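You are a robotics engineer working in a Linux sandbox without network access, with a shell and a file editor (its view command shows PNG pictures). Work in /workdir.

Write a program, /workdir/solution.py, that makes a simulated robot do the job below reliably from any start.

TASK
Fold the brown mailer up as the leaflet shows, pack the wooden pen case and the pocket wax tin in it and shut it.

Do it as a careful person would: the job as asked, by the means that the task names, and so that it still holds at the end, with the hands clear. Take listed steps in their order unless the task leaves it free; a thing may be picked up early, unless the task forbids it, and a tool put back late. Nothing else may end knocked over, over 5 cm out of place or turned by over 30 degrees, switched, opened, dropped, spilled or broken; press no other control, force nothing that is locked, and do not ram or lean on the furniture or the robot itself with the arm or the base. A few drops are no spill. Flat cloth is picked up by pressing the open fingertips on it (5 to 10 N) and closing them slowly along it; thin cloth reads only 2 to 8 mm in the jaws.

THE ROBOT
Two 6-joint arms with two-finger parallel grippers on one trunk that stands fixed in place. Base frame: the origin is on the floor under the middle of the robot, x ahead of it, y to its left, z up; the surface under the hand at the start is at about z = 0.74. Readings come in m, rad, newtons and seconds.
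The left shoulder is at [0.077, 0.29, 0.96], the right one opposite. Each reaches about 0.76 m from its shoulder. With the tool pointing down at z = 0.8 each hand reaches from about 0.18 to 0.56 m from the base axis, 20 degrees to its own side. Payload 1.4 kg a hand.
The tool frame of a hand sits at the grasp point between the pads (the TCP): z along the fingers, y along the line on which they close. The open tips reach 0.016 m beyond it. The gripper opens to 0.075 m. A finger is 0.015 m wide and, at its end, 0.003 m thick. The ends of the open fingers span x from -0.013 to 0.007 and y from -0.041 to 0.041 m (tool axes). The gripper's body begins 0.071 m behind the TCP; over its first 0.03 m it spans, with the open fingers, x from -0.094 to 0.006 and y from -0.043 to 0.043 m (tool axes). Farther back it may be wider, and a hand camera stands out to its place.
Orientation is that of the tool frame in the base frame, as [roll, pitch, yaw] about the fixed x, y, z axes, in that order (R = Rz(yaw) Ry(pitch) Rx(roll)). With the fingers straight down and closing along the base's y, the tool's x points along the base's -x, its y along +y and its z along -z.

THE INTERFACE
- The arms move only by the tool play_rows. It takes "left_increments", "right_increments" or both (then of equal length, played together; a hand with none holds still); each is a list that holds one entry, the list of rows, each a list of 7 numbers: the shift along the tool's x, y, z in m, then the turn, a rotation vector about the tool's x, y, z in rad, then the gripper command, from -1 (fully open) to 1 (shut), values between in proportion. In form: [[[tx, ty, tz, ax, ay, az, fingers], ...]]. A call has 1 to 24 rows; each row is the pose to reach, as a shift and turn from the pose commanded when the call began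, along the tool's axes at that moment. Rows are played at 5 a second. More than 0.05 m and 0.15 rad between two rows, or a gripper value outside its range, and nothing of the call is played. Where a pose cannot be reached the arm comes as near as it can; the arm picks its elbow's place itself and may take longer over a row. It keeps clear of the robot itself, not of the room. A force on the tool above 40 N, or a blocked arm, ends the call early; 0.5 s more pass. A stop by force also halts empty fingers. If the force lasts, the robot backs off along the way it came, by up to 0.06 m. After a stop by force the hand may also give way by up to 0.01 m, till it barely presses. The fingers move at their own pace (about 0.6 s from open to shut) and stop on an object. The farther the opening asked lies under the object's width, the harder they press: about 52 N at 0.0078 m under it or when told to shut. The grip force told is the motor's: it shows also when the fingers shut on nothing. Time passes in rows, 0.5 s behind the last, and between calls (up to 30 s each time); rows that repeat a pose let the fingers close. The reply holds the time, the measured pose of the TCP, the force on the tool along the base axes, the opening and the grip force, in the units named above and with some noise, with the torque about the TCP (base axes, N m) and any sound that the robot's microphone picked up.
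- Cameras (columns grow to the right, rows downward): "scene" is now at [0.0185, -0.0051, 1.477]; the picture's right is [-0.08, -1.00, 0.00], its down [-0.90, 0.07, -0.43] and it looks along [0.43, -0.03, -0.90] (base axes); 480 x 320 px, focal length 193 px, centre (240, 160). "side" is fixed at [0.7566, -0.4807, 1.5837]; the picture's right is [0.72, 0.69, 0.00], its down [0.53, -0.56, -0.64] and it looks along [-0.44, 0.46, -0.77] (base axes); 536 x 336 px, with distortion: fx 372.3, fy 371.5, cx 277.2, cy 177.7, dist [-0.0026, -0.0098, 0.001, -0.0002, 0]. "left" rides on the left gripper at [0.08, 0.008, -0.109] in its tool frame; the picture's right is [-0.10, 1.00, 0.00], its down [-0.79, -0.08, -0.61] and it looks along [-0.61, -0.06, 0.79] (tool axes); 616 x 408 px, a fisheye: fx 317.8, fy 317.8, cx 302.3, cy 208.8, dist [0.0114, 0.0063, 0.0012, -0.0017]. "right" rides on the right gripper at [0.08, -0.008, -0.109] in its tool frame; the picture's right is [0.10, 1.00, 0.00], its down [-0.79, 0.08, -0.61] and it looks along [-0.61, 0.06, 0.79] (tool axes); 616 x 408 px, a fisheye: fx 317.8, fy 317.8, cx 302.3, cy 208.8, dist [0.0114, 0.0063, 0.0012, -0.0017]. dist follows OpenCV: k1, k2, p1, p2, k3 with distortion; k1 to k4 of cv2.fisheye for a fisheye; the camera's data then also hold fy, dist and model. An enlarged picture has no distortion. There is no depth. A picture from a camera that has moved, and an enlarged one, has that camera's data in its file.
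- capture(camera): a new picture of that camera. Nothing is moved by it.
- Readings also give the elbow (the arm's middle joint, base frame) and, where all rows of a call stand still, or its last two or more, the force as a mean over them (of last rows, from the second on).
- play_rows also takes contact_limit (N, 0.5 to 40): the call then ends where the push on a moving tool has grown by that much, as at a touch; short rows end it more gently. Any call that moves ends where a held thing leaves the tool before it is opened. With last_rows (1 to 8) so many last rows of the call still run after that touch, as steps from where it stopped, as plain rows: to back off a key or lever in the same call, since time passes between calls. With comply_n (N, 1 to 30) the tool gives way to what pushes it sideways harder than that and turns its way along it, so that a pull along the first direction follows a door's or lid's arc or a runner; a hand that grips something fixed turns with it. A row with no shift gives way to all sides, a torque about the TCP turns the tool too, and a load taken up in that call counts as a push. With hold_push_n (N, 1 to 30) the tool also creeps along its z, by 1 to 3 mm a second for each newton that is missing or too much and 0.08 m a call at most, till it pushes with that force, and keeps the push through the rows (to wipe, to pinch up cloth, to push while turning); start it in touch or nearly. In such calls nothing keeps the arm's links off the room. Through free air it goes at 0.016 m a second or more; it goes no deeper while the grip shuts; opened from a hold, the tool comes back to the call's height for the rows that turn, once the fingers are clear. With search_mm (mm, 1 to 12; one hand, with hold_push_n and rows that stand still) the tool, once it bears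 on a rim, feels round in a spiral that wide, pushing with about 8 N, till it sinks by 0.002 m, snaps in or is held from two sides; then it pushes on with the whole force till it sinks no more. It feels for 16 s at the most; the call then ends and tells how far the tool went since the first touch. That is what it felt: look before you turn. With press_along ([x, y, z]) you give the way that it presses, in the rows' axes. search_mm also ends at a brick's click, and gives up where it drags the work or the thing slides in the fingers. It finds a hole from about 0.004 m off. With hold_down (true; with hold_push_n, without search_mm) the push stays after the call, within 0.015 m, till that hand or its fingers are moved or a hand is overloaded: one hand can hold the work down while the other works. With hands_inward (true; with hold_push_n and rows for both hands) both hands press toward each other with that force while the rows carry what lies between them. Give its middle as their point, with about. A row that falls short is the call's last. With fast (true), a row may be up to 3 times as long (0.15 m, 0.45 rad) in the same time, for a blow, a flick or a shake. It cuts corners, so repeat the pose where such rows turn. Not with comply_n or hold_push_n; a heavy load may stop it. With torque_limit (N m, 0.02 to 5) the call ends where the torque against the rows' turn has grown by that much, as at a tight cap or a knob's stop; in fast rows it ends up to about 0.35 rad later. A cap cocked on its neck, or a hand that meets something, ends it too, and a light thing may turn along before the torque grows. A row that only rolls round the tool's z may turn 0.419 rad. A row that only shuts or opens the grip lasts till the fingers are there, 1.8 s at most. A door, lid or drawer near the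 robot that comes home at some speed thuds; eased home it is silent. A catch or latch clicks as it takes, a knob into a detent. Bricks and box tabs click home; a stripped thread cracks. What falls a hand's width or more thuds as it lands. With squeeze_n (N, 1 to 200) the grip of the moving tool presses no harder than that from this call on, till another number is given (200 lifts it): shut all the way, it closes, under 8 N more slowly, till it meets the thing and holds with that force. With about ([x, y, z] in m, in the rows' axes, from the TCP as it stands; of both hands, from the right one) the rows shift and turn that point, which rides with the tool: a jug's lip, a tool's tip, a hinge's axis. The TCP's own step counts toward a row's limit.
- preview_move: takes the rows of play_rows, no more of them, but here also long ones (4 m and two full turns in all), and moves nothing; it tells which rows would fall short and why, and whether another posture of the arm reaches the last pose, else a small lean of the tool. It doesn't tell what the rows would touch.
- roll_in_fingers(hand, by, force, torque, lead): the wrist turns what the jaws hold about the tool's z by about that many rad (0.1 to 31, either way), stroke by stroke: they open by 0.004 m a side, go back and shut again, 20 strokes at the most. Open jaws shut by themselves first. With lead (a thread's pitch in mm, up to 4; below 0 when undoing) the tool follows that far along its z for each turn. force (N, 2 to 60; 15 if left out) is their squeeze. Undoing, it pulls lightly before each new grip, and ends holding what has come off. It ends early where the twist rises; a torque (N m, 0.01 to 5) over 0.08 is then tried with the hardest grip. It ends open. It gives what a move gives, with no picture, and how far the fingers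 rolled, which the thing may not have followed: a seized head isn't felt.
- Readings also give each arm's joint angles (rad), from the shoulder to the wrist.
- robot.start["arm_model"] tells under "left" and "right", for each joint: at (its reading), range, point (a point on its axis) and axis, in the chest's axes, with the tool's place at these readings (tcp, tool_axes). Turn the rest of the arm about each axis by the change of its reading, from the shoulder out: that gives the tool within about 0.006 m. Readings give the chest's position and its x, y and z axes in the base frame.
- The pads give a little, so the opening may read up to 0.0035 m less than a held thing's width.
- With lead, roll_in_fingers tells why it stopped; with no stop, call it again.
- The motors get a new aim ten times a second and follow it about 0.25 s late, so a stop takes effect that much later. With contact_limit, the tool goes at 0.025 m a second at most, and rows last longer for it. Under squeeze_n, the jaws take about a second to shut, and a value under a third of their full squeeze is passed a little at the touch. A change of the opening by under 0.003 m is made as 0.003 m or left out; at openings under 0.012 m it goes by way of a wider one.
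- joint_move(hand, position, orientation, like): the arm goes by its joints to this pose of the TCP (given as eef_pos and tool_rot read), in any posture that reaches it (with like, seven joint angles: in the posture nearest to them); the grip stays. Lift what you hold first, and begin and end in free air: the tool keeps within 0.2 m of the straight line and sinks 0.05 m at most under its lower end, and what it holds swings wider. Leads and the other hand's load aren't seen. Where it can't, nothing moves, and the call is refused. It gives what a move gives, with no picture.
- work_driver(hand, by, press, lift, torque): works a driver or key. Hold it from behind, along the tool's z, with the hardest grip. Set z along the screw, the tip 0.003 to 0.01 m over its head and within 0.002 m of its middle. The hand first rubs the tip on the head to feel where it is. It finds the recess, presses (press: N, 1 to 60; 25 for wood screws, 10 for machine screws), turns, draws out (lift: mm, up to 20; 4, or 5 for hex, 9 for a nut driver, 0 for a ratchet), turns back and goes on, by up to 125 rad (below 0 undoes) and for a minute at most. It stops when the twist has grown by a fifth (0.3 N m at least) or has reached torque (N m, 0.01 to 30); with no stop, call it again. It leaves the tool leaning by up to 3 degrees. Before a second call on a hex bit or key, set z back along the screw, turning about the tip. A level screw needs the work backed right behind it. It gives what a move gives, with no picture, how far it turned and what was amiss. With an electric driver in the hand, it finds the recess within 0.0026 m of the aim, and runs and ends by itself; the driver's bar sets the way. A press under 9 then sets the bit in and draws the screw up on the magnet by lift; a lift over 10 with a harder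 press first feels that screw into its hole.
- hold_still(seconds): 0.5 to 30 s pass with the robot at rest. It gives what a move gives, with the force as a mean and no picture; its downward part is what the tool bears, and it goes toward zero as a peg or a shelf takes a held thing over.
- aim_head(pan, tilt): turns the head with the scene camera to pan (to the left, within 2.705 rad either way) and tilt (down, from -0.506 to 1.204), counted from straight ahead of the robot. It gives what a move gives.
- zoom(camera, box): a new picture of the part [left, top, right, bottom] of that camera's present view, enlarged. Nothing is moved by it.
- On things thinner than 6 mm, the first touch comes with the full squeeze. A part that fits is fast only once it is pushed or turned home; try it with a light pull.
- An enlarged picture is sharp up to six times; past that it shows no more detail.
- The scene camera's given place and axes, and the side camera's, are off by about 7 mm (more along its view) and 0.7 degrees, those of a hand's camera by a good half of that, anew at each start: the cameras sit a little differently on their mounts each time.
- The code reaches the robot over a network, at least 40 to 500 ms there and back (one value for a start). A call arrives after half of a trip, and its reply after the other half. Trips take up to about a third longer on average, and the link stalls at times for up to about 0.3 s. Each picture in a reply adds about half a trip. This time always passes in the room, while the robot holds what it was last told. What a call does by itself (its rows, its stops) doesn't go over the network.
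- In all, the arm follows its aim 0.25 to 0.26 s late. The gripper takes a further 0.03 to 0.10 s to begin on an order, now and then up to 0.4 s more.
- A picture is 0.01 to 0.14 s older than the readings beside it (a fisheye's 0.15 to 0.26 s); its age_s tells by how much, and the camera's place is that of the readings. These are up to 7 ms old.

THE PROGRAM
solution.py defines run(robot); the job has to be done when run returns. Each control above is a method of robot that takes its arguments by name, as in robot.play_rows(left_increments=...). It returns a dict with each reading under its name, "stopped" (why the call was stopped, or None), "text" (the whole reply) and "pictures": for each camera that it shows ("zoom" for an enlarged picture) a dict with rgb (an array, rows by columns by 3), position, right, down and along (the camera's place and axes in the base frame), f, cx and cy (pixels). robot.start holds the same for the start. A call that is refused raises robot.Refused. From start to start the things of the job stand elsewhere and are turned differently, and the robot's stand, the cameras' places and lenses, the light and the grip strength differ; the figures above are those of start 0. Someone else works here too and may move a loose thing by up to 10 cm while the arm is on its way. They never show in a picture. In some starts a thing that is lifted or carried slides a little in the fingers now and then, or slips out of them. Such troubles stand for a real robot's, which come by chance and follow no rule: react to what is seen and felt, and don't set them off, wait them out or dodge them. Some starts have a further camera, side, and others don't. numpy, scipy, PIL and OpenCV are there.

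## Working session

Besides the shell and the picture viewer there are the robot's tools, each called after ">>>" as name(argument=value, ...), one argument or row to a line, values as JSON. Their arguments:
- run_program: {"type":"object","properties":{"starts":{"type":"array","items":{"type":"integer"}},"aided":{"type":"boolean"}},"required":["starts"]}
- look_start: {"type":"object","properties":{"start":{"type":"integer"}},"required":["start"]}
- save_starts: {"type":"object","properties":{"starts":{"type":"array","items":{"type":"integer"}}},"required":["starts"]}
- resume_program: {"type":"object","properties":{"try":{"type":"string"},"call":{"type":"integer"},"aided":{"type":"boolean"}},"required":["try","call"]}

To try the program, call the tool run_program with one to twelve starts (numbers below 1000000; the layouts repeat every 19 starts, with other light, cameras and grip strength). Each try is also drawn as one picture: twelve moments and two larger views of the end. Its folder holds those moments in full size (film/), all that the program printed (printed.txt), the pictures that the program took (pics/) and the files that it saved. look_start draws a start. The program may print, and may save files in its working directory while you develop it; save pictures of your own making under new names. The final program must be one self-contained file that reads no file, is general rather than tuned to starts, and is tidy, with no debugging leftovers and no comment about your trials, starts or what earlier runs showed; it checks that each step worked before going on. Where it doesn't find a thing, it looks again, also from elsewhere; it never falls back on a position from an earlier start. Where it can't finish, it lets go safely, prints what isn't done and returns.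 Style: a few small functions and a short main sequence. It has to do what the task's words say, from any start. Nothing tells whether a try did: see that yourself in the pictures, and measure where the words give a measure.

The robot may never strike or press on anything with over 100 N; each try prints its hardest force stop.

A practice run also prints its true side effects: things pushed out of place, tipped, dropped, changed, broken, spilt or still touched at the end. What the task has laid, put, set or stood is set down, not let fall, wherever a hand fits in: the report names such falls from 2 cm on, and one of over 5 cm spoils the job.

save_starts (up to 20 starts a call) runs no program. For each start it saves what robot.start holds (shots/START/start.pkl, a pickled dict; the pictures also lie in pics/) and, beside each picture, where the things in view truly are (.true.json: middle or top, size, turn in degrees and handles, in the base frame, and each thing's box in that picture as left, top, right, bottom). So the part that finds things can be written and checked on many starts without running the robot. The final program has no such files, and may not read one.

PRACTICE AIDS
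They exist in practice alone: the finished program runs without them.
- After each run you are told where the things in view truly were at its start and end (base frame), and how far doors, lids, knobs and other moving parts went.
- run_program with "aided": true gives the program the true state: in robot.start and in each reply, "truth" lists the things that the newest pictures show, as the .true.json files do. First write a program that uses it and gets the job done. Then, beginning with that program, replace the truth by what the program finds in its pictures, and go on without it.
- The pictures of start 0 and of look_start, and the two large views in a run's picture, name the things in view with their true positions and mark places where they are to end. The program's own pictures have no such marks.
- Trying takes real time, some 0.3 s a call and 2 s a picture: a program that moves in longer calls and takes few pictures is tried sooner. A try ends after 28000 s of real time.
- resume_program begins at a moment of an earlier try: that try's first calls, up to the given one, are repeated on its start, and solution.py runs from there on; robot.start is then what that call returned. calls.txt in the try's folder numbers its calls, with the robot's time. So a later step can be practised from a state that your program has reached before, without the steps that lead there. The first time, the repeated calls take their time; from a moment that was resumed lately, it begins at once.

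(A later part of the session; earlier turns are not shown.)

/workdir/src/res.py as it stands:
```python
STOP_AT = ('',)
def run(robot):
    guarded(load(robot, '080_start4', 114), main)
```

```bash
cd /workdir && ls && wc -l src/*.py && cat mk.sh res.sh sum.sh seg.sh pics.sh extra.txt
```

```text
__pycache__
chk.py
chk2.py
chk3.py
dev.py
extra.txt
fake.py
last.sh
looks.py
mk.sh
mont.py
my
old
pics
pics.sh
res.sh
runs
seg.sh
shots
solution.py
src
start0
sub.py
sum.sh
t1.py
t10.py
t2.py
t3.py
t4.py
t5.py
t6.py
t7.py
t8.py
t9.py
ti.py
ti0.py
tr.py
tt.py
tv.py
   59 src/aid.py
   50 src/box.py
   51 src/calib.py
   28 src/cam.py
  143 src/dbg.py
   21 src/e10.py
   36 src/e11.py
   18 src/e12.py
   20 src/e13.py
   18 src/e14.py
   14 src/e15.py
   31 src/e5.py
   21 src/e6.py
   13 src/e7.py
   28 src/e8.py
   23 src/e9.py
   95 src/flat.py
  451 src/fold.py
   78 src/geo.py
   35 src/go.py
   30 src/items.py
   57 src/kin.py
  124 src/lid.py
  126 src/look.py
  103 src/main.py
  111 src/pack.py
    3 src/res.py
  157 src/rig.py
  130 src/track.py
 2074 total
#!/bin/bash
cd /workdir/src; out=/workdir/solution.py; : > $out
for f in geo kin cam box flat rig calib fold $(cat ../extra.txt 2>/dev/null) "$@"; do cat $f.py >> $out; printf '\n\n' >> $out; done
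python3 -m py_compile $out
#!/bin/bash
# res.sh 060_start2 87 ['stop step'] [extra files]: build a solution that resumes there
cd /workdir; printf "STOP_AT = ('$3',)\ndef run(robot):\n    guarded(load(robot, '$1', $2), main)\n" > src/res.py; ./mk.sh dbg go $4 res
#!/bin/bash
# sum.sh n: short summary of the last n runs
cd /workdir; for d in $(ls -d runs/* | sort -V | tail -${1:-1}); do echo "=== $d"; grep -E '^##|LOOK|TROUBLE|UNFIN|DONE|STOPPED|KEYS|!!|Error|File|MOVED' $d/out.txt | grep -v 'left the tool' | grep -v 'stops so far' | grep -v 'TROUBLE stopped' | sed -E 's/ \(the readings.*//; s/; the commanded.*//; s/stopped in //; s/the force on the tool passed its limit at//; s/approached as far.*: row [0-9]+ //; s/->box.[0-2],.[0-2],.[01]$//' | sed -E 's/ t=[0-9]+//; s/## (the )?//; s/ call / @/; s/^[0-9]+ LOOK */ ->/; s/[0-9]+ !! heard: //' | tr '\n' ' ' | sed 's/  */ /g' | cut -c1-2600; echo; done
#!/bin/bash
# seg.sh RUN from to: lines of out.txt between two stage calls
cd /workdir; awk -v a=$2 -v b=${3:-99999} '/^##/{c=$(NF-1)+0; on=(c>=a && c<b)} on' runs/$1/out.txt | sed -E 's/ \(the readings.*//; s/; the commanded.*//; s/stopped in //; s/the force on the tool passed its limit at//' | grep -v 'stops so far' | grep -v '^TROUBLE row' | cut -c1-150
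#!/bin/bash
# pics.sh cols scale n [pattern]: montage of the last n pictures of the last run
cd /workdir; d=$(ls -d runs/* | sort -V | tail -1); python3 mont.py my/a.png $1 $2 $(ls $d/pics/*$4.png | sort -V | tail -$3)
track items look pack lid main
```

```bash
cd /workdir && cat src/geo.py src/kin.py src/rig.py
```

```text
"""Folds the mailer in the leaflet's order, packs the pen case and the tin, and shuts the lid.

Lengths are in mm and angles in degrees (joint angles in rad). The mailer's frame lies on the table under the middle
of its floor: X runs along the box to the right, Y from the front wall toward the lid, Z up.
"""
import re
from contextlib import suppress
from functools import lru_cache

import cv2
import numpy as np
from scipy.optimize import least_squares
from scipy.spatial.transform import Rotation


# ---------------------------------------------------------------- geometry

UP = np.array([0, 0, 1.0])


def unit(v):
    return np.asarray(v, float) / np.linalg.norm(v)


def rot(axis, deg):
    axis = np.eye(3)['xyz'.index(axis)] if isinstance(axis, str) else unit(axis)
    return cv2.Rodrigues(np.radians(deg) * axis)[0]


def rotvec(R):
    return Rotation.from_matrix(R).as_rotvec()


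def pose(p=(0, 0, 0), R=np.eye(3)):
    T = np.eye(4)
    T[:3, :3], T[:3, 3] = R, p
    return T


def inv(T):
    return pose(-T[:3, :3].T @ T[:3, 3], T[:3, :3].T)


def apply(T, P):
    return np.asarray(P, float) @ T[:3, :3].T + T[:3, 3]


def about(point, axis, deg):
    R = rot(axis, deg)
    return pose(point - R @ point, R)


def nudge(x):
    return pose(x[:3], cv2.Rodrigues(np.radians(x[3:6]))[0])


def slide(x):
    return pose([x[0], x[1], 0], rot('z', x[2]))


def heading(T):
    return np.degrees(np.arctan2(T[1, 0], T[0, 0]))


def gap(A, B):
    return np.linalg.norm(B[:3, 3] - A[:3, 3]), np.degrees(np.linalg.norm(rotvec(A[:3, :3].T @ B[:3, :3])))


def between(A, B, u):
    turn = cv2.Rodrigues(u * rotvec(A[:3, :3].T @ B[:3, :3]))[0]
    return pose(A[:3, 3] + u * (B[:3, 3] - A[:3, 3]), A[:3, :3] @ turn)


def steps(A, B, mm, deg):
    """Poses from A (left out) to B that lie no farther apart than this."""
    d, a = gap(A, B)
    n = int(max(d / mm, a / deg)) + 1
    return [between(A, B, (k + 1) / n) for k in range(n)]
# ---------------------------------------------------------------- the arms
# Hand poses are those of the fingertips: the tool frame, moved forward to the fingers' end.

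SIDE = {'left': 1, 'right': -1}
TIP = pose([0, 0, 16])
Q_LOW = np.array([-2.583, -1.535, 0.035, -1.535, 0.035, -2.059])
Q_HIGH = np.array([3.019, 2.059, 3.054, 1.535, 3.106, 2.059])
FRICTION = np.array([7, 23, 16, 22, 22, 26]) / 1000
SAG = np.array([0, 3, 4, 0, 0, 0]) / 1000
LEANS = [(np.cos(a), np.sin(a), 0) for a in np.arange(8) * np.pi / 4] + [(0, 0, 1), (0, 0, -1)]
STIFFNESS = np.array([80, 80, 80, 40, 10, 10]) * 1000


def joints(side, T):
    """Joint angles (elbow up) for the hand pose T; a pose beyond reach gives a stretched elbow."""
    R = T[:3, :3]
    w = T[:3, 3] - R @ [44, 0, 182.3] - [60, 300 * side, 960]
    swing = np.arctan2(w[1], w[0])
    back = rot('z', -np.degrees(swing))
    z = back @ R[:, 2]
    pitch, yaw = (np.arctan2(-z[2], z[0]) + np.pi / 2) % (2 * np.pi) - np.pi / 2, np.arcsin(np.clip(z[1], -1, 1))
    r, h = np.hypot(w[0], w[1]) - 20 - 74 * np.cos(pitch), w[2] + 74 * np.sin(pitch)
    a, b = 264, np.hypot(245, 60)
    d = np.clip(np.hypot(r, h), a - b + 0.01, a + b - 0.01)
    upper = np.arctan2(h, r) + np.arccos((a * a + d * d - b * b) / (2 * a * d))
    fore = upper - np.pi + np.arccos((a * a + b * b - d * d) / (2 * a * b)) - np.arctan2(60, 245)
    y = (back.T @ rot('y', np.degrees(pitch)) @ rot('z', np.degrees(yaw))).T @ R[:, 1]
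    return np.array([-side * swing, np.pi / 2 - upper, upper - fore, pitch + fore, np.pi / 2 + side * yaw,
                     -side * np.arctan2(y[2], y[1])])


def margin(side, T):
    """How far (rad) the pose stays from the joint limits and from the stretched elbow."""
    q = joints(side, T)
    short = gap(forward(side, q)[0], T)[0] if q[2] < 0.3 else 0
    return min((q - Q_LOW).min(), (Q_HIGH - q).min(), q[2] - 0.55 - short / 100)


def reachable(side, T):
    """The pose T, leaned about the fingertips just so far that the arm reaches it with some room."""
    for _ in range(30):
        if margin(side, T) > 0.1:
            break
        T = max((T @ nudge([0, 0, 0, *turn]) for turn in LEANS), key=lambda T: margin(side, T))
    return T


def forward(side, q):
    """Hand pose and its 6 x 6 Jacobian at these joint angles."""
    points = np.array([[60, 0, 0], [80, 0, 0], [80, 0, 264], [325, 0, 324], [399, 0, 324], [434, 0, 324]])
    axes = np.array([[0, 0, -side], [0, 1, 0], [0, 1, 0], [0, 1, 0], [0, 0, side], [-side, 0, 0]])
    T, lines = pose([0, 300 * side, 960]), []
    for p, a, turn in zip(points, axes, np.degrees(q) - [0, 0, 90, 0, 90, 0]):
        lines.append((apply(T, p), T[:3, :3] @ a))
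        T = T @ about(p, a, turn)
    T = T @ pose([581.3, 0, 280], rot('y', 90))
    return T, np.array([[*np.cross(a, T[:3, 3] - p), *a] for p, a in lines]).T
# ---------------------------------------------------------------- moving the arms

class Trouble(Exception):
    """A step did not go as it should."""


class Unfinished(Exception):
    """A step still fails after several attempts."""


class Arm:
    """One arm: where it is meant to be (aim), and the command that gets a soft arm with friction there."""

    def __init__(self, name, reply):
        self.name, self.side, self.u = name, SIDE[name], -SIDE[name]
        self.zero, self.mount, self.width = np.zeros(6), np.eye(4), 75
        self.note(reply)
        self.restart()

    def restart(self):
        self.lead, self.trim = np.zeros((2, 6))
        self.force, self.point = np.zeros((2, 3))
        self.sent, self.aim, self.q = self.read @ inv(TIP), self.now(), self.joints_now()

    def note(self, reply):
        R = Rotation.from_euler('xyz', reply[self.name + '_tool_rot']).as_matrix()
        self.read = pose(np.array(reply[self.name + '_eef_pos']) * 1000, R) @ TIP
        self.opening, self.felt = reply[self.name + '_width'] * 1000, reply[self.name + '_wrist_force']

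    def joints_now(self):
        return joints(self.side, self.read) + self.zero

    def now(self):
        return forward(self.side, self.joints_now())[0]

    def command(self, T, force=None, width=None):
        """The row (pose, width) that takes the hand to T, pushing with its force and leaning into each joint's
        friction."""
        self.force = self.force if force is None else force
        self.width = self.width if width is None else width
        T = reachable(self.side, T)
        q = joints(self.side, T)
        q += forward(self.side, q)[1].T @ np.r_[self.force, np.cross(T[:3, :3] @ self.point, self.force)] / STIFFNESS
        lead = np.clip(self.lead + (q - self.q) / 0.002, -1, 1)
        self.trim *= np.clip(1 - abs(lead - self.lead) / 2, 0, 1) * np.exp(-abs(q - self.q) / 0.5)
        self.aim, self.q, self.lead = T, q, lead
        q = np.clip(q - self.zero + lead * FRICTION - SAG + self.trim, Q_LOW + 0.01, Q_HIGH - 0.01)
        return forward(self.side, q)[0] @ inv(TIP), self.width

    def line(self, *goals, pace=35):
        """Poses from the present aim through the goals, a row apart, slowing down at the end."""
        *path, A, B = [self.aim] + [T for A, B in zip([self.aim, *goals], goals) for T in steps(A, B, pace, min(pace / 2.2, 7.5))]
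        return [*path, A][1:] + [between(A, B, u) for u in ((0.55, 0.85, 1) if gap(A, B)[0] > 14 else (1,))]

    def rows_for(self, A, B):
        """How many rows a step between two commands takes: no joint races, and the hand sinks slowly near the table."""
        swing = abs(joints(self.side, A @ TIP) - joints(self.side, B @ TIP)).max() / 0.15
        fall = (A - B)[2, 3] / max((B[2, 3] - TABLE - 16) / 3.5, 9)
        return max(len(steps(A, B, 49, 8.5)), int(max(swing, fall)) + 1)

    def miss(self):
        """How far the worse fingertip is from its aim."""
        tips = [[0, 20, 0], [0, -20, 0], [0, 0, -30]]
        return np.linalg.norm(apply(self.now(), tips) - apply(self.aim, tips), axis=1).max()

    def correct(self):
        error = joints(self.side, self.aim) - self.joints_now()
        off = abs(error) > [0.002, 0.002, 0.002, 0.003, 0.004, 0.008]
        short = off & (error * self.lead > 0)
        self.trim = np.where(short, self.trim + error, np.where(off, 0, self.trim)).clip(-0.09, 0.09)
        self.lead = np.where(off, np.sign(error), self.lead)


class Rig:
    """The robot, with what is known of the mailer: its pose (box) and the angles of its creases."""

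    def __init__(self, robot):
        self.robot = robot
        self.left, self.right = self.arms = [Arm(name, robot.start) for name in SIDE]
        self.box, self.angles, self.items = np.eye(4), dict.fromkeys(PANELS, 0.0), {}
        self.head, self.seen, self.clicks = np.eye(4), dict(self.angles), 0
        self.goal = self.holder = None
        self.loose, self.latched = set(), set()

    def call(self, control, **arguments):
        reply = getattr(self.robot, control)(**arguments)
        for arm in self.arms:
            if arm.name + '_eef_pos' in reply:
                arm.note(reply)
        self.clicks += str(reply.get('heard')).count('click')
        return reply

    def other(self, arm):
        return self.left if arm is self.right else self.right

    def play(self, paths, **options):
        """Plays one path for each arm, together. A path's entries are poses, or (pose, force, width)."""
        n = max(map(len, paths.values()))
        rows = [[arm.command(*e) if isinstance(e, tuple) else arm.command(e) for e in (path + path[-1:] * n)[:n]]
                for arm, path in paths.items()]
        self.send(list(paths), list(zip(*rows)), options)

    def send(self, arms, goals, options):
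        """Sends goals, each a (pose, width) for every arm, in rows and calls of a size that the robot takes."""
        rows = [[(arm.sent, arm.width) for arm in arms]]
        for goal in goals:
            pairs = [(A, B, width) for (A, _), (B, width) in zip(rows[-1], goal)]
            n = max(arm.rows_for(A, B) for arm, (A, B, _) in zip(arms, pairs))
            rows += [[(between(A, B, (k + 1) / n), width) for A, B, width in pairs] for k in range(n)]
        for i in range(1, len(rows), 24):
            increments = {}
            for arm, part in zip(arms, zip(*rows[i:i + 24])):
                moves = [(inv(arm.sent) @ T, 1 - width / 37.5) for T, width in part]
                increments[arm.name + '_increments'] = [
                    [np.r_[T[:3, 3] / 1000, rotvec(T[:3, :3]), grip].tolist() for T, grip in moves]]
                arm.sent = part[-1][0]
            reply = self.call('play_rows', **increments, **options)
            if 'left the tool' in str(reply['stopped']):
                idle = [(arm, arm.sent) for arm in self.arms if arm not in arms]
                for arm in self.arms:
                    arm.sent = arm.read @ inv(TIP)
                for arm, T in idle:
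                    self.send([arm], [[(T, arm.width)]], {})
                return self.send(arms, rows[i + int(re.search(r'row (\d+)', reply['stopped'])[1]) - 1:], options)
            short = np.array(re.findall(r'short by ([\d.]+) m and ([\d.]+) rad', reply['text']), float).reshape(-1, 2)
            if reply['stopped'] or (short > [0.014, 0.09]).any():
                for arm in self.arms if reply['stopped'] else arms:
                    arm.restart()
                raise Trouble(reply['stopped'] or 'a pose was out of reach')

    def jump(self, arm, T):
        """Goes to T by the joints, after which the robot's command is known exactly."""
        goal = arm.command(T, np.zeros(3))[0]
        self.call('joint_move', hand=arm.name, position=(goal[:3, 3] / 1000).tolist(),
                  orientation=Rotation.from_matrix(goal[:3, :3]).as_euler('xyz').tolist())
        arm.sent = goal

    def go(self, arm, *goals, pace=35, width=None, **options):
        arm.width = arm.width if width is None else width
        self.play({arm: arm.line(*goals, pace=pace)}, **options)

    def settle(self, arm, within=1.5, tries=3):
        for _ in range(tries):
            if arm.miss() > within:
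                arm.correct()
                self.play({arm: [arm.aim] * 2})

    def grip(self, arm, width, force=200):
        self.go(arm, arm.aim, width=width, squeeze_n=force)

    def press(self, arm, newtons, point=(0, 0, 0)):
        arm.force, arm.point = np.array([0, 0, -newtons], float), np.array(point, float)
        self.play({arm: [arm.aim] * 2})

    def at(self, p, R, tip=(0, 0, 0)):
        """The hand pose with this point of the hand at p; p and R are in the mailer's frame."""
        return self.box @ pose(p, R) @ pose(-np.array(tip))
```

```bash
cd /workdir && cat src/fold.py
```

```text
# ---------------------------------------------------------------- moves that all steps use

def held(rig, arm, inward=0, ahead=0, spin=0):
    """A hand's orientation in the mailer's frame, squared to the mailer. With all three zero its fingers point down
    and close from side to side, and its camera faces the robot. Spin turns the camera outward; then the fingers tilt
    away from the robot and toward the other hand."""
    square = rot('z', -90 * round(heading(rig.box) / 90))
    return square @ rot('x', -arm.side * inward) @ rot('y', -ahead) @ rot('z', -arm.side * spin) @ DOWN


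def raised(T, mm):
    return pose([0, 0, mm]) @ T


def drawn_back(T, mm):
    return T @ pose([0, 0, -mm])


def lowest(R, y=0):
    """The corner of the fingertip that meets the table first."""
    return np.array([np.interp(R[2, 0], [-0.1, 0.1], [6, -4]), y, 0])


def pad(R, width, way):
    """The tip of the pad of that finger which lies this way from the other."""
    return np.array([1, width / 2 * np.sign(R[:, 1] @ way), 0])


def parked(arm):
    return pose([265, 420 * arm.side, 940], rot('z', -68 * arm.side) @ DOWN)


def park(rig, *arms):
    paths = {arm: arm.line(parked(arm), pace=42) for arm in arms or rig.arms if gap(arm.aim, parked(arm))[0] > 1}
    if paths:
        rig.play(paths)


def let_up(rig, *arms, height=25):
    for arm in arms:
        arm.force = np.zeros(3)
    rig.play({arm: arm.line(raised(arm.aim, 3), raised(arm.aim, 15), pace=12)
              + steps(raised(arm.aim, 15), raised(arm.aim, height), 25, 1) for arm in arms})


def rest(rig):
    with suppress(Trouble):
        park(rig)
    for arm in rig.arms:
        rig.jump(arm, parked(arm))


def withdraw(rig, arm):
    """Lets go of whatever a hand holds and takes it clear of the work; tells whether it got there."""
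    with suppress(Trouble):
        rig.press(arm, 0)
        rig.grip(arm, 75 * (arm.opening > 1))
        back = drawn_back(arm.aim, 70)
        rig.go(arm, back, raised(back, max(TABLE + 150 - back[2, 3], 1)), pace=20)
        return True


def recover(rig):
    """Takes both hands out of a step that went wrong; the one that holds the mailer down goes last."""
    busy = [arm for arm in sorted(rig.arms, key=lambda arm: arm is rig.holder) if gap(arm.aim, parked(arm))[0] > 30]
    for _ in range(3):
        busy = [arm for arm in busy if not withdraw(rig, arm)]


def hold(rig, arm, spot, R, newtons=18):
    """Presses down on this spot of the mailer with shut fingers."""
    rig.holder, tip = arm, lowest(R)
    T = rig.at(spot + 11 * UP, R, tip)
    rig.go(arm, raised(T, 110), T, width=0)
    rig.settle(arm, 2)
    rig.go(arm, raised(T, -12), pace=5)
    rig.press(arm, 5, tip)
    rig.press(arm, newtons, tip); show(rig, arm, 'hold')


def unhold(rig, arm):
    let_up(rig, arm, height=16)
    rig.go(arm, drawn_back(arm.aim, 95), pace=25)


def clamp(rig, arm, wall='side'):
    """Holds the mailer down by its front wall, or by the finished side wall at the hand's own end."""
    rig.holder = arm
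    if wall == 'side':
        T = rig.at([97.3 * arm.u, -20, 35], held(rig, arm, 0, 25))
    else:
        T = rig.at([45 * arm.u, -57.5, 38], held(rig, arm, 15, 0, 90))
    rig.go(arm, raised(T, 110), raised(T, 45), width=40)
    rig.settle(arm, 2)
    rig.go(arm, T, pace=15)
    rig.grip(arm, 0, 30)
    rig.press(arm, 6 if wall == 'side' else 12); show(rig, arm, 'clamp')


def unclamp(rig, arm):
    rig.press(arm, 0)
    rig.grip(arm, 40)
    let_up(rig, arm, height=90)


def check_grip(arm, width, name):
    if abs(arm.opening - width + 1) > min(5, width / 2):
        raise Trouble(f'the {name} is not in the jaws')


def push(rig, name, angles, spot, R, newtons=0):
    """A row in which the shut fingertips push on this spot of a panel's outer face."""
    M = folded(name, {**rig.angles, **angles})
    p = apply(M, [*spot, -2.5])
    return rig.at([*p[:2], max(p[2], 6)], R), newtons * (rig.box @ M)[:3, 2]


# ---------------------------------------------------------------- bringing the mailer round

def drag(rig):
    """Slides the flat blank toward its goal under one fingertip of each hand, set as far apart as they can be."""
    distance, angle = gap(rig.box, rig.goal)
    end = between(rig.box, rig.goal, min(1, 50 / (angle + 1e-6), 140 / (distance + 1e-6)))
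    spots = np.array([(x, y, 3) for x in range(-210, 211, 10) for y in range(-100, 271, 10)
                      if cv2.pointPolygonTest(np.float32(OUTLINE), (x, y), True) > 17])
    tracks = np.array([apply(between(rig.box, end, u), spots) for u in np.linspace(0, 1, 17)])
    beyond = abs(tracks[..., 0] - tracks[..., 0].clip(*rig.free)).max(0)
    paths = {}
    for arm in rig.arms:
        track = tracks[:, np.argmax(arm.side * tracks[8, :, 1] - 5 * beyond - 0.1 * abs(tracks[8, :, 0] - end[0, 3]))]
        R = rot('x', -12 * arm.side) @ rot('y', -10) @ rot('z', -75 * arm.side) @ DOWN
        paths[arm], arm.width = [pose(p, R) for p in track], 0
    rig.play({arm: arm.line(raised(path[0], 70), raised(path[0], 12), pace=42) for arm, path in paths.items()})
    rig.play({arm: arm.line(path[0], pace=6) for arm, path in paths.items()})
    rig.play({arm: [(path[0], -7 * UP)] * 2 for arm, path in paths.items()})
    leads = {arm: np.zeros(3) for arm in paths}
    for arm, path in paths.items():
        arm.force = arm.force + 3 * unit((path[1] - path[0])[:3, 3])
    for k in range(1, 23, 2):
        rig.play({arm: [pose(leads[arm]) @ T for T in path[k:k + 2] or path[-1:]] for arm, path in paths.items()})
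        for arm in rig.arms: show(rig, arm, 'dragged %.0f %.0f' % (np.linalg.norm(leads[arm]), arm.force[2]))
        lags = {arm: (path[min(k + 1, 16)] - arm.now())[:3, 3] * [1, 1, 0] for arm, path in paths.items()}
        if k > 14 and max(map(np.linalg.norm, lags.values())) < 8:
            break
        for arm in rig.arms:
            leads[arm] = (leads[arm] + lags[arm] / 2).clip(-45, 45)
            arm.force[2] = np.clip(arm.force[2] + (arm.felt[2] - 8) / 4, -13, -6)
    rig.play({arm: [(pose(-leads[arm]) @ arm.aim, -4 * UP)] * 2 for arm in paths})
    rig.box = end
    let_up(rig, *rig.arms, height=60)


def carry(rig):
    """Takes the mailer by its front wall and slides it toward its goal, as far as one grip allows."""
    plans = []
    for arm in [arm for arm in rig.arms if rig.box[1, 1] * arm.side < 0.3]:
        for u in (-1, 1):
            grip = pose([30 * u, -57.5, 35], rot('z', 90 + 90 * u) @ DOWN)
            path = [B @ grip for B in [rig.box] + steps(rig.box, rig.goal, 12, 5)]
            room = np.minimum.accumulate([margin(arm.side, T) for T in path])
            n = max((room > 0.1).sum(), 1)
            plans.append((n + min(room[n - 1], 0.9), arm, path[:n], grip))
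    _, arm, path, grip = max(plans, key=lambda plan: plan[0])
    rig.go(arm, raised(path[0], 140), raised(path[0], 45), width=55)
    rig.go(arm, path[0], pace=15)
    rig.grip(arm, 0, 30); show(rig, arm, 'gripped')
    check_grip(arm, 3, 'front wall')
    rig.go(arm, *[raised(T, 4) for T in path], path[-1])
    rig.settle(arm, 3); show(rig, arm, 'carried')
    rig.grip(arm, 40)
    rig.box, rig.angles['front'] = path[-1] @ inv(grip), 87
    let_up(rig, arm, height=140)


# ---------------------------------------------------------------- the front and back walls

def crease_axes(name):
    """A flat panel's crease: its axis, and the level direction that leads from it out across the panel."""
    axis = np.array([*PANELS[name][2], 0.0])
    return axis, np.cross(UP, axis)


def along(rig, x):
    """The mailer's X of a spot on a long wall that lies this far beyond the working line, away from the robot."""
    return np.sign(rig.box[0, 0]) * (x + np.clip(385 - rig.box[0, 3], 0, 45))


def pry(rig, arm, name, newtons=26):
    """Lifts a flat flap. One fingertip presses the card down beyond the crease; the other stands on the table, grips
    the flap's edge and takes it up as the hand leans in."""
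    (axis, out), (x, y) = crease_axes(name), {'tuck': (10, 287), 'front': (30, -119)}[name]
    R = rot(axis, -3.5) @ held(rig, arm, 0, 25)
    tip = lowest(R, -37 * np.sign(R[:, 1] @ out))
    spot = np.array([along(rig, x), y, 0]) - 68 * out
    rig.go(arm, rig.at(spot + 90 * UP, R, tip), rig.at(spot + 12 * UP, R, tip), width=75, squeeze_n=16)
    rig.settle(arm)
    rig.go(arm, rig.at(spot + 3 * UP, R, tip), pace=5)
    rig.press(arm, newtons / 2, tip * [1, -0.3, 1])
    rig.press(arm, newtons, tip * [1, 0.25, 1]); show(rig, arm, 'pressed')
    rig.grip(arm, 0, 16); show(rig, arm, 'gripped')
    for share in (0.5, 0.75):
        rig.press(arm, newtons, tip * [1, share, 1])
    if arm.opening > 52:
        arm.point = tip = tip * [1, arm.opening / 75, 1]
        p = apply(inv(rig.box) @ arm.aim, tip)
        rig.go(arm, *[rig.at(p, rot(axis, a) @ R, tip) for a in np.linspace(0, 45, 13)[1:]]); show(rig, arm, 'lean')
        rig.angles[name] = 17
    rig.grip(arm, min(arm.opening + 10, 75))
    rig.press(arm, 3, tip)
    let_up(rig, arm, height=70); show(rig, arm, 'open')


def bearing(rig, arm, name):
    """The angle to which the fingertips have pushed this wall."""
    p = apply(inv(rig.box), arm.now()[:3, 3]) - [*PANELS[name][1], 1.5]
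    return np.degrees(np.arctan2(p[2], p @ crease_axes(name)[1]))


def overbend(rig, arm, name, row, give):
    """Leans on a wall till it lies far over, and stays there while the crease sets."""
    newtons = 9
    for _ in range(6):
        rig.play({arm: [row(WALL_BEND, newtons)] * 2}); show(rig, arm, 'bend %.0f %.0f' % (newtons, bearing(rig, arm, name)))
        short = WALL_BEND - bearing(rig, arm, name)
        if short < 1.5:
            break
        newtons = min(newtons + short / give, 26)
    rig.play({arm: [row(WALL_BEND, 0.7 * newtons)]})
    rig.call('hold_still', seconds=10); show(rig, arm, 'dwell')
    rig.play({arm: [row(a) for a in np.linspace(WALL_BEND, 55, 12)]}); show(rig, arm, 'out')


WALL_BEND = 146


def raise_front(rig, arm):
    """The fingers slide under the pried front wall and fold it far over, so that it springs back to upright."""
    def row(a, newtons=0, r=46):
        R = held(rig, arm, np.interp(a, [35, 130], [58, 30]), 5)
        return push(rig, 'front', {'front': a}, (along(rig, 25), -57.5 - r), R, newtons)

    other = rig.other(arm)
    hold(rig, other, (along(rig, -10), 35, 3), held(rig, other, 45, 5))
    rig.go(arm, raised(row(0, r=80)[0], 70), row(0, r=80)[0], width=0)
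    rig.settle(arm)
    rig.go(arm, row(0, r=42)[0], pace=10); show(rig, arm, 'under')
    rig.play({arm: [row(a, min(a / 6, 7)) for a in np.linspace(12, WALL_BEND, 24)]})
    overbend(rig, arm, 'front', row, 1.2)
    rig.angles.update({'front': 86, 'left front ear': -13, 'right front ear': -13})
    rig.go(arm, pose(-rig.box[:3, 1] * 30) @ raised(arm.aim, 50), pace=20)
    let_up(rig, other, height=90)


def raise_back(rig, arm):
    """The fingers slide under the pried tuck and lift the lid, then fold the back wall far over."""
    def lift(a, y=215, newtons=2.0):
        R = held(rig, arm, np.interp(a, [20, 100], [58, 45]), 5)
        return push(rig, 'lid', {'back': a, 'lid': min(a / 3, 9)}, (along(rig, -20), y), R, newtons)

    def row(a, newtons=0):
        R = held(rig, arm, np.interp(a, [80, 150], [58, 35]), 5)
        return push(rig, 'back', {'back': a}, (along(rig, -20), 57.5 + 46), R, newtons)

    other = rig.other(arm)
    hold(rig, other, (along(rig, 35), -12, 3), held(rig, other, 30, 5), 20)
    if rig.angles['back'] < 35:
        rig.go(arm, raised(lift(0, 305)[0], 70), lift(0, 305)[0], width=0)
        rig.settle(arm)
        rig.go(arm, lift(0, 262)[0], pace=10); show(rig, arm, 'under')
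        rig.play({arm: [lift(a, np.interp(a, [3, 30], [255, 200])) for a in np.linspace(3, 105, 20)]}); show(rig, arm, 'lifted')
        rig.play({arm: [lift(a, 200, 0) for a in np.linspace(95, 25, 9)]})
    else:
        rig.go(arm, raised(lift(25, 310, 0)[0], 60), lift(15, 310, 0)[0], lift(20, 200, 0)[0], width=0)
    rig.go(arm, row(35)[0], pace=15); show(rig, arm, 'under')
    rig.play({arm: [row(a, np.interp(a, [45, 100, 140], [0, 6, 9])) for a in np.linspace(40, WALL_BEND, 22)]})
    overbend(rig, arm, 'back', row, 0.6)
    rig.angles.update({'front': 75, 'back': 81, 'lid': -12, 'tuck': 15, 'left back ear': -7, 'right back ear': -7})
    rig.go(arm, pose(rig.box[:3, 1] * 130) @ arm.aim)
    unhold(rig, other)


# ---------------------------------------------------------------- the ears and the side walls

def hold_floor(rig, arm):
    hold(rig, arm, (47 * arm.u, 0, 3), held(rig, arm, 25, 10, 90))


def turn_ear(rig, arm, wall):
    """Pushes an ear round into the box, so far that it springs back to square."""
    name, v = f'{arm.name} {wall} ear', 1 if wall == 'back' else -1

    def row(a, newtons=0):
        u = np.interp(a, [80, 150], [0, 1])
        R = held(rig, arm, *((55 - 5 * u, 25, 45 * u) if wall == 'back' else (36 + 10 * u, 24 - 30 * u, 85)))
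        return push(rig, name, {name: a}, (139 * arm.u, np.interp(a, [0, 70], [72, 84]) * v), R, newtons)

    start = pose(rig.box[:3, 1] * (37 + 12 * v) * v) @ row(0)[0]
    rig.go(arm, raised(drawn_back(start, 70), 70), drawn_back(start, 70), start, width=0)
    rig.settle(arm, 3)
    rig.go(arm, row(0)[0], pace=15); show(rig, arm, 'at ear')
    rig.play({arm: [row(a, 1.5) for a in np.linspace(5, 150, 18)]}); show(rig, arm, 'in')
    rig.call('hold_still', seconds=4)
    rig.play({arm: [row(a) for a in np.linspace(150, 45, 9)]}); show(rig, arm, 'out')
    rig.go(arm, drawn_back(arm.aim, 70), raised(drawn_back(arm.aim, 70), 70))
    rig.angles.update({name: 87, wall: min(rig.angles[wall], 76 if wall == 'front' else 66)})


def turn_ears(rig, arm):
    hold_floor(rig, rig.other(arm))
    for wall in ('back', 'front'):
        if rig.angles[f'{arm.name} {wall} ear'] < 76:
            turn_ear(rig, arm, wall)
    unhold(rig, rig.other(arm))


def rock(rig, arm):
    """Takes the mailer by its front wall and tips it toward the hand's own end, so that the table bends that side up."""
    grip = pose([30 * arm.u, -57.5, 28], held(rig, arm, 5, 0, 90))
    path = [rig.box @ about(np.array([100.7 * arm.u, 0, 0]), 'y', a * arm.u) @ grip for a in np.linspace(0, 38, 8)]
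    rig.go(arm, raised(path[0], 150), raised(path[0], 50), width=55)
    rig.go(arm, path[0], pace=15)
    rig.grip(arm, 0)
    rig.play({arm: [(T, -3 * UP) for T in path + path[-1:] * 4]}); show(rig, arm, 'tipped')
    rig.play({arm: [(T, 0 * UP) for T in path[::-1]]})
    rig.settle(arm, 2)
    rig.grip(arm, 40)
    let_up(rig, arm, height=130); show(rig, arm, 'rocked')
    rig.angles.update({'front': 87, arm.name + ' outer': 14})


def right_back(rig, arm):
    """Nudges the lid's wing from behind till the back wall stands upright."""
    name, R = arm.name + ' wing', held(rig, arm, 58, 0, 50)
    rows = [push(rig, name, {'back': a}, (125 * arm.u, 185), R)[0] for a in np.linspace(rig.angles['back'] - 10, 94, 8)]
    rig.go(arm, raised(drawn_back(rows[0], 70), 40), drawn_back(rows[0], 70), rows[0], width=0)
    rig.go(arm, *rows, pace=12)
    rig.settle(arm, 2); show(rig, arm, 'upright')
    rig.go(arm, rows[-3], drawn_back(rows[-3], 80))


def rolled(rig, arm, a, newtons=0, x=None):
    """A row in which the inner fingertip has rolled a side wall through this angle in all."""
    end, over = arm.name, np.interp(a, [0, 115, 270], [0, 25, 180])
    top = min(0.9 * over, 90)
    M = folded(end + ' inner', {end + ' outer': a - over, end + ' top': top, end + ' inner': over - top})
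    p = apply(M, [(x or np.interp(a, [190, 235], [194, 222])) * arm.u, 0, 0])
    R = held(rig, arm, np.interp(a, [20, 115, 180], [58, 35, 0]), np.interp(a, [20, 115], [5, 25]))
    width = np.interp(a, [70, 115, 185, 215, 245], [0, 60, 56, 54, 36])
    force = (rig.box @ M)[:3, 2] if a < 186 else -UP
    return rig.at([*p[:2], max(p[2], 6)], R, pad(R, width, [-arm.u, 0, 0])), newtons * force, width


def roll_flat_side(rig, arm):
    """The fingers slide under a side, raise it and fold its inner wall over the ears."""
    start = rolled(rig, arm, 0, x=250)[0]
    rig.go(arm, raised(start, 70), start, width=0, squeeze_n=200)
    rig.settle(arm)
    rig.go(arm, rolled(rig, arm, 3)[0], pace=12); show(rig, arm, 'under')
    rig.play({arm: [rolled(rig, arm, a, np.interp(a, [0, 30, 100, 135], [0, 2, 2, 6.5])) for a in np.linspace(8, 190, 36)]})


def roll_curled_side(rig, arm):
    """Raises a side that has sprung back out: the jaws reach round its curl, and the lower one pushes."""
    name = arm.name + ' outer'

    def row(a, newtons=0):
        R = held(rig, arm, np.interp(a, [50, 92], [58, 35]), np.interp(a, [50, 92], [5, 20]))
        M = folded(name, {name: a})
        p = apply(M, [146 * arm.u, 0, -1])
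        return rig.at([*p[:2], max(p[2], 7)], R, pad(R, 72, [arm.u, 0, 0])), newtons * (rig.box @ M)[:3, 2], 72

    first = max(rig.angles[name] - 12, 0)
    start = pose(rig.box[:3, 0] * 45 * arm.u) @ row(first)[0]
    rig.go(arm, raised(start, 70), start, width=72, squeeze_n=200)
    rig.settle(arm)
    rig.go(arm, row(first)[0], pace=12); show(rig, arm, 'round')
    rig.play({arm: [row(a, np.interp(a, [first, 90], [0, 4])) for a in np.linspace(first, 92, 14)]}); show(rig, arm, 'raised')
    end, force, width = rolled(rig, arm, 205, 4)
    rig.play({arm: [(T, force, width) for T in steps(arm.aim, end, 6, 4)]})


def astride(rig, arm, z, inward=0, roll=0):
    """The hand's pose with a finger on each face of a side wall; roll tips it inward about the wall's top."""
    T = pose([(97.3 - inward) * arm.u, 0, z], held(rig, arm, 0, 25))
    return rig.box @ about(np.array([102 * arm.u, 0, 62]), 'y', -roll * arm.u) @ T


def pinch_side(rig, arm):
    rig.go(arm, astride(rig, arm, 21), width=18)
    rig.grip(arm, 7); show(rig, arm, 'pinched')
    if arm.opening > 11.5:
        rig.grip(arm, 0, 45); show(rig, arm, 'pinched')


def seat(rig, arm):
    """Tips the jaws on a pinched wall, so that the inner one draws the tabs down into their slots."""
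    inward = np.sign(arm.aim[:3, 1] @ rig.box[:3, 0]) * -arm.u
    rig.press(arm, 15); show(rig, arm, 'press')
    for roll in (4, 8, 11, 14, 17, 20):
        if rig.clicks < 2:
            arm.point = np.array([0, 3.5 * roll * inward, 0])
            rig.go(arm, astride(rig, arm, 21, 0, roll), pace=8); show(rig, arm, 'roll %d' % roll)
    arm.point = np.zeros(3)
    rig.go(arm, astride(rig, arm, 21), pace=12); show(rig, arm, 'upright')
    rig.press(arm, 3); show(rig, arm, 'eased')
    rig.grip(arm, 20)
    rig.play({arm: [(astride(rig, arm, 21 + 3 * u, -12 * u), 0 * UP, 20 + 55 * u) for u in np.linspace(0, 1, 8)]})
    let_up(rig, arm, height=110); show(rig, arm, 'away')


def fold_side(rig, arm):
    other, angles = rig.other(arm), rig.angles
    second = other.name in rig.latched
    clamp(rig, other) if second else hold_floor(rig, other)
    if not second and angles['back'] < 88:
        right_back(rig, arm)
    rig.clicks = 0
    curled = angles[arm.name + ' top'] + angles[arm.name + ' inner'] > 60
    roll_curled_side(rig, arm) if curled else roll_flat_side(rig, arm); show(rig, arm, 'over')
    angles.update({'back': 86, arm.name + ' outer': 90, arm.name + ' top': 80, arm.name + ' inner': 100})
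    rig.play({arm: [rolled(rig, arm, a, np.interp(a, [195, 235], [6, 4])) for a in np.linspace(205 if curled else 194, 245, 14)]}); show(rig, arm, 'down')
    rig.go(arm, astride(rig, arm, 18, 10), width=32); show(rig, arm, 'low')
    if not second:
        rig.press(other, 9, other.point)
    pinch_side(rig, arm)
    (unclamp if second else unhold)(rig, other)
    park(rig, other)
    seat(rig, arm)


def press_side(rig, arm):
    """Presses a side wall's top down flat; tabs that haven't clicked yet do so now."""
    hold(rig, arm, (96 * arm.u, -4, 64), held(rig, arm, 0, 8, 90), 22)
    if rig.clicks < 2:
        rig.press(arm, 28, arm.point)
    let_up(rig, arm, height=60); show(rig, arm, 'topped')
    if rig.clicks < 2:
        rig.go(arm, astride(rig, arm, 110), astride(rig, arm, 70), width=35)
        rig.settle(arm, 2)
        rig.go(arm, astride(rig, arm, 26), pace=15)
        pinch_side(rig, arm)
        seat(rig, arm)
    else:
        rig.latched.add(arm.name)


def finish_side(rig, arm):
    """Does what a side wall needs next."""
    edge = apply(folded(arm.name + ' inner', rig.angles), [228.6 * arm.u, 0, 0])
    flat = edge[2] < 16 and abs(edge[0]) > 200
    (rock if flat else fold_side if rig.angles[arm.name + ' outer'] < 80 else press_side)(rig, arm)
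```

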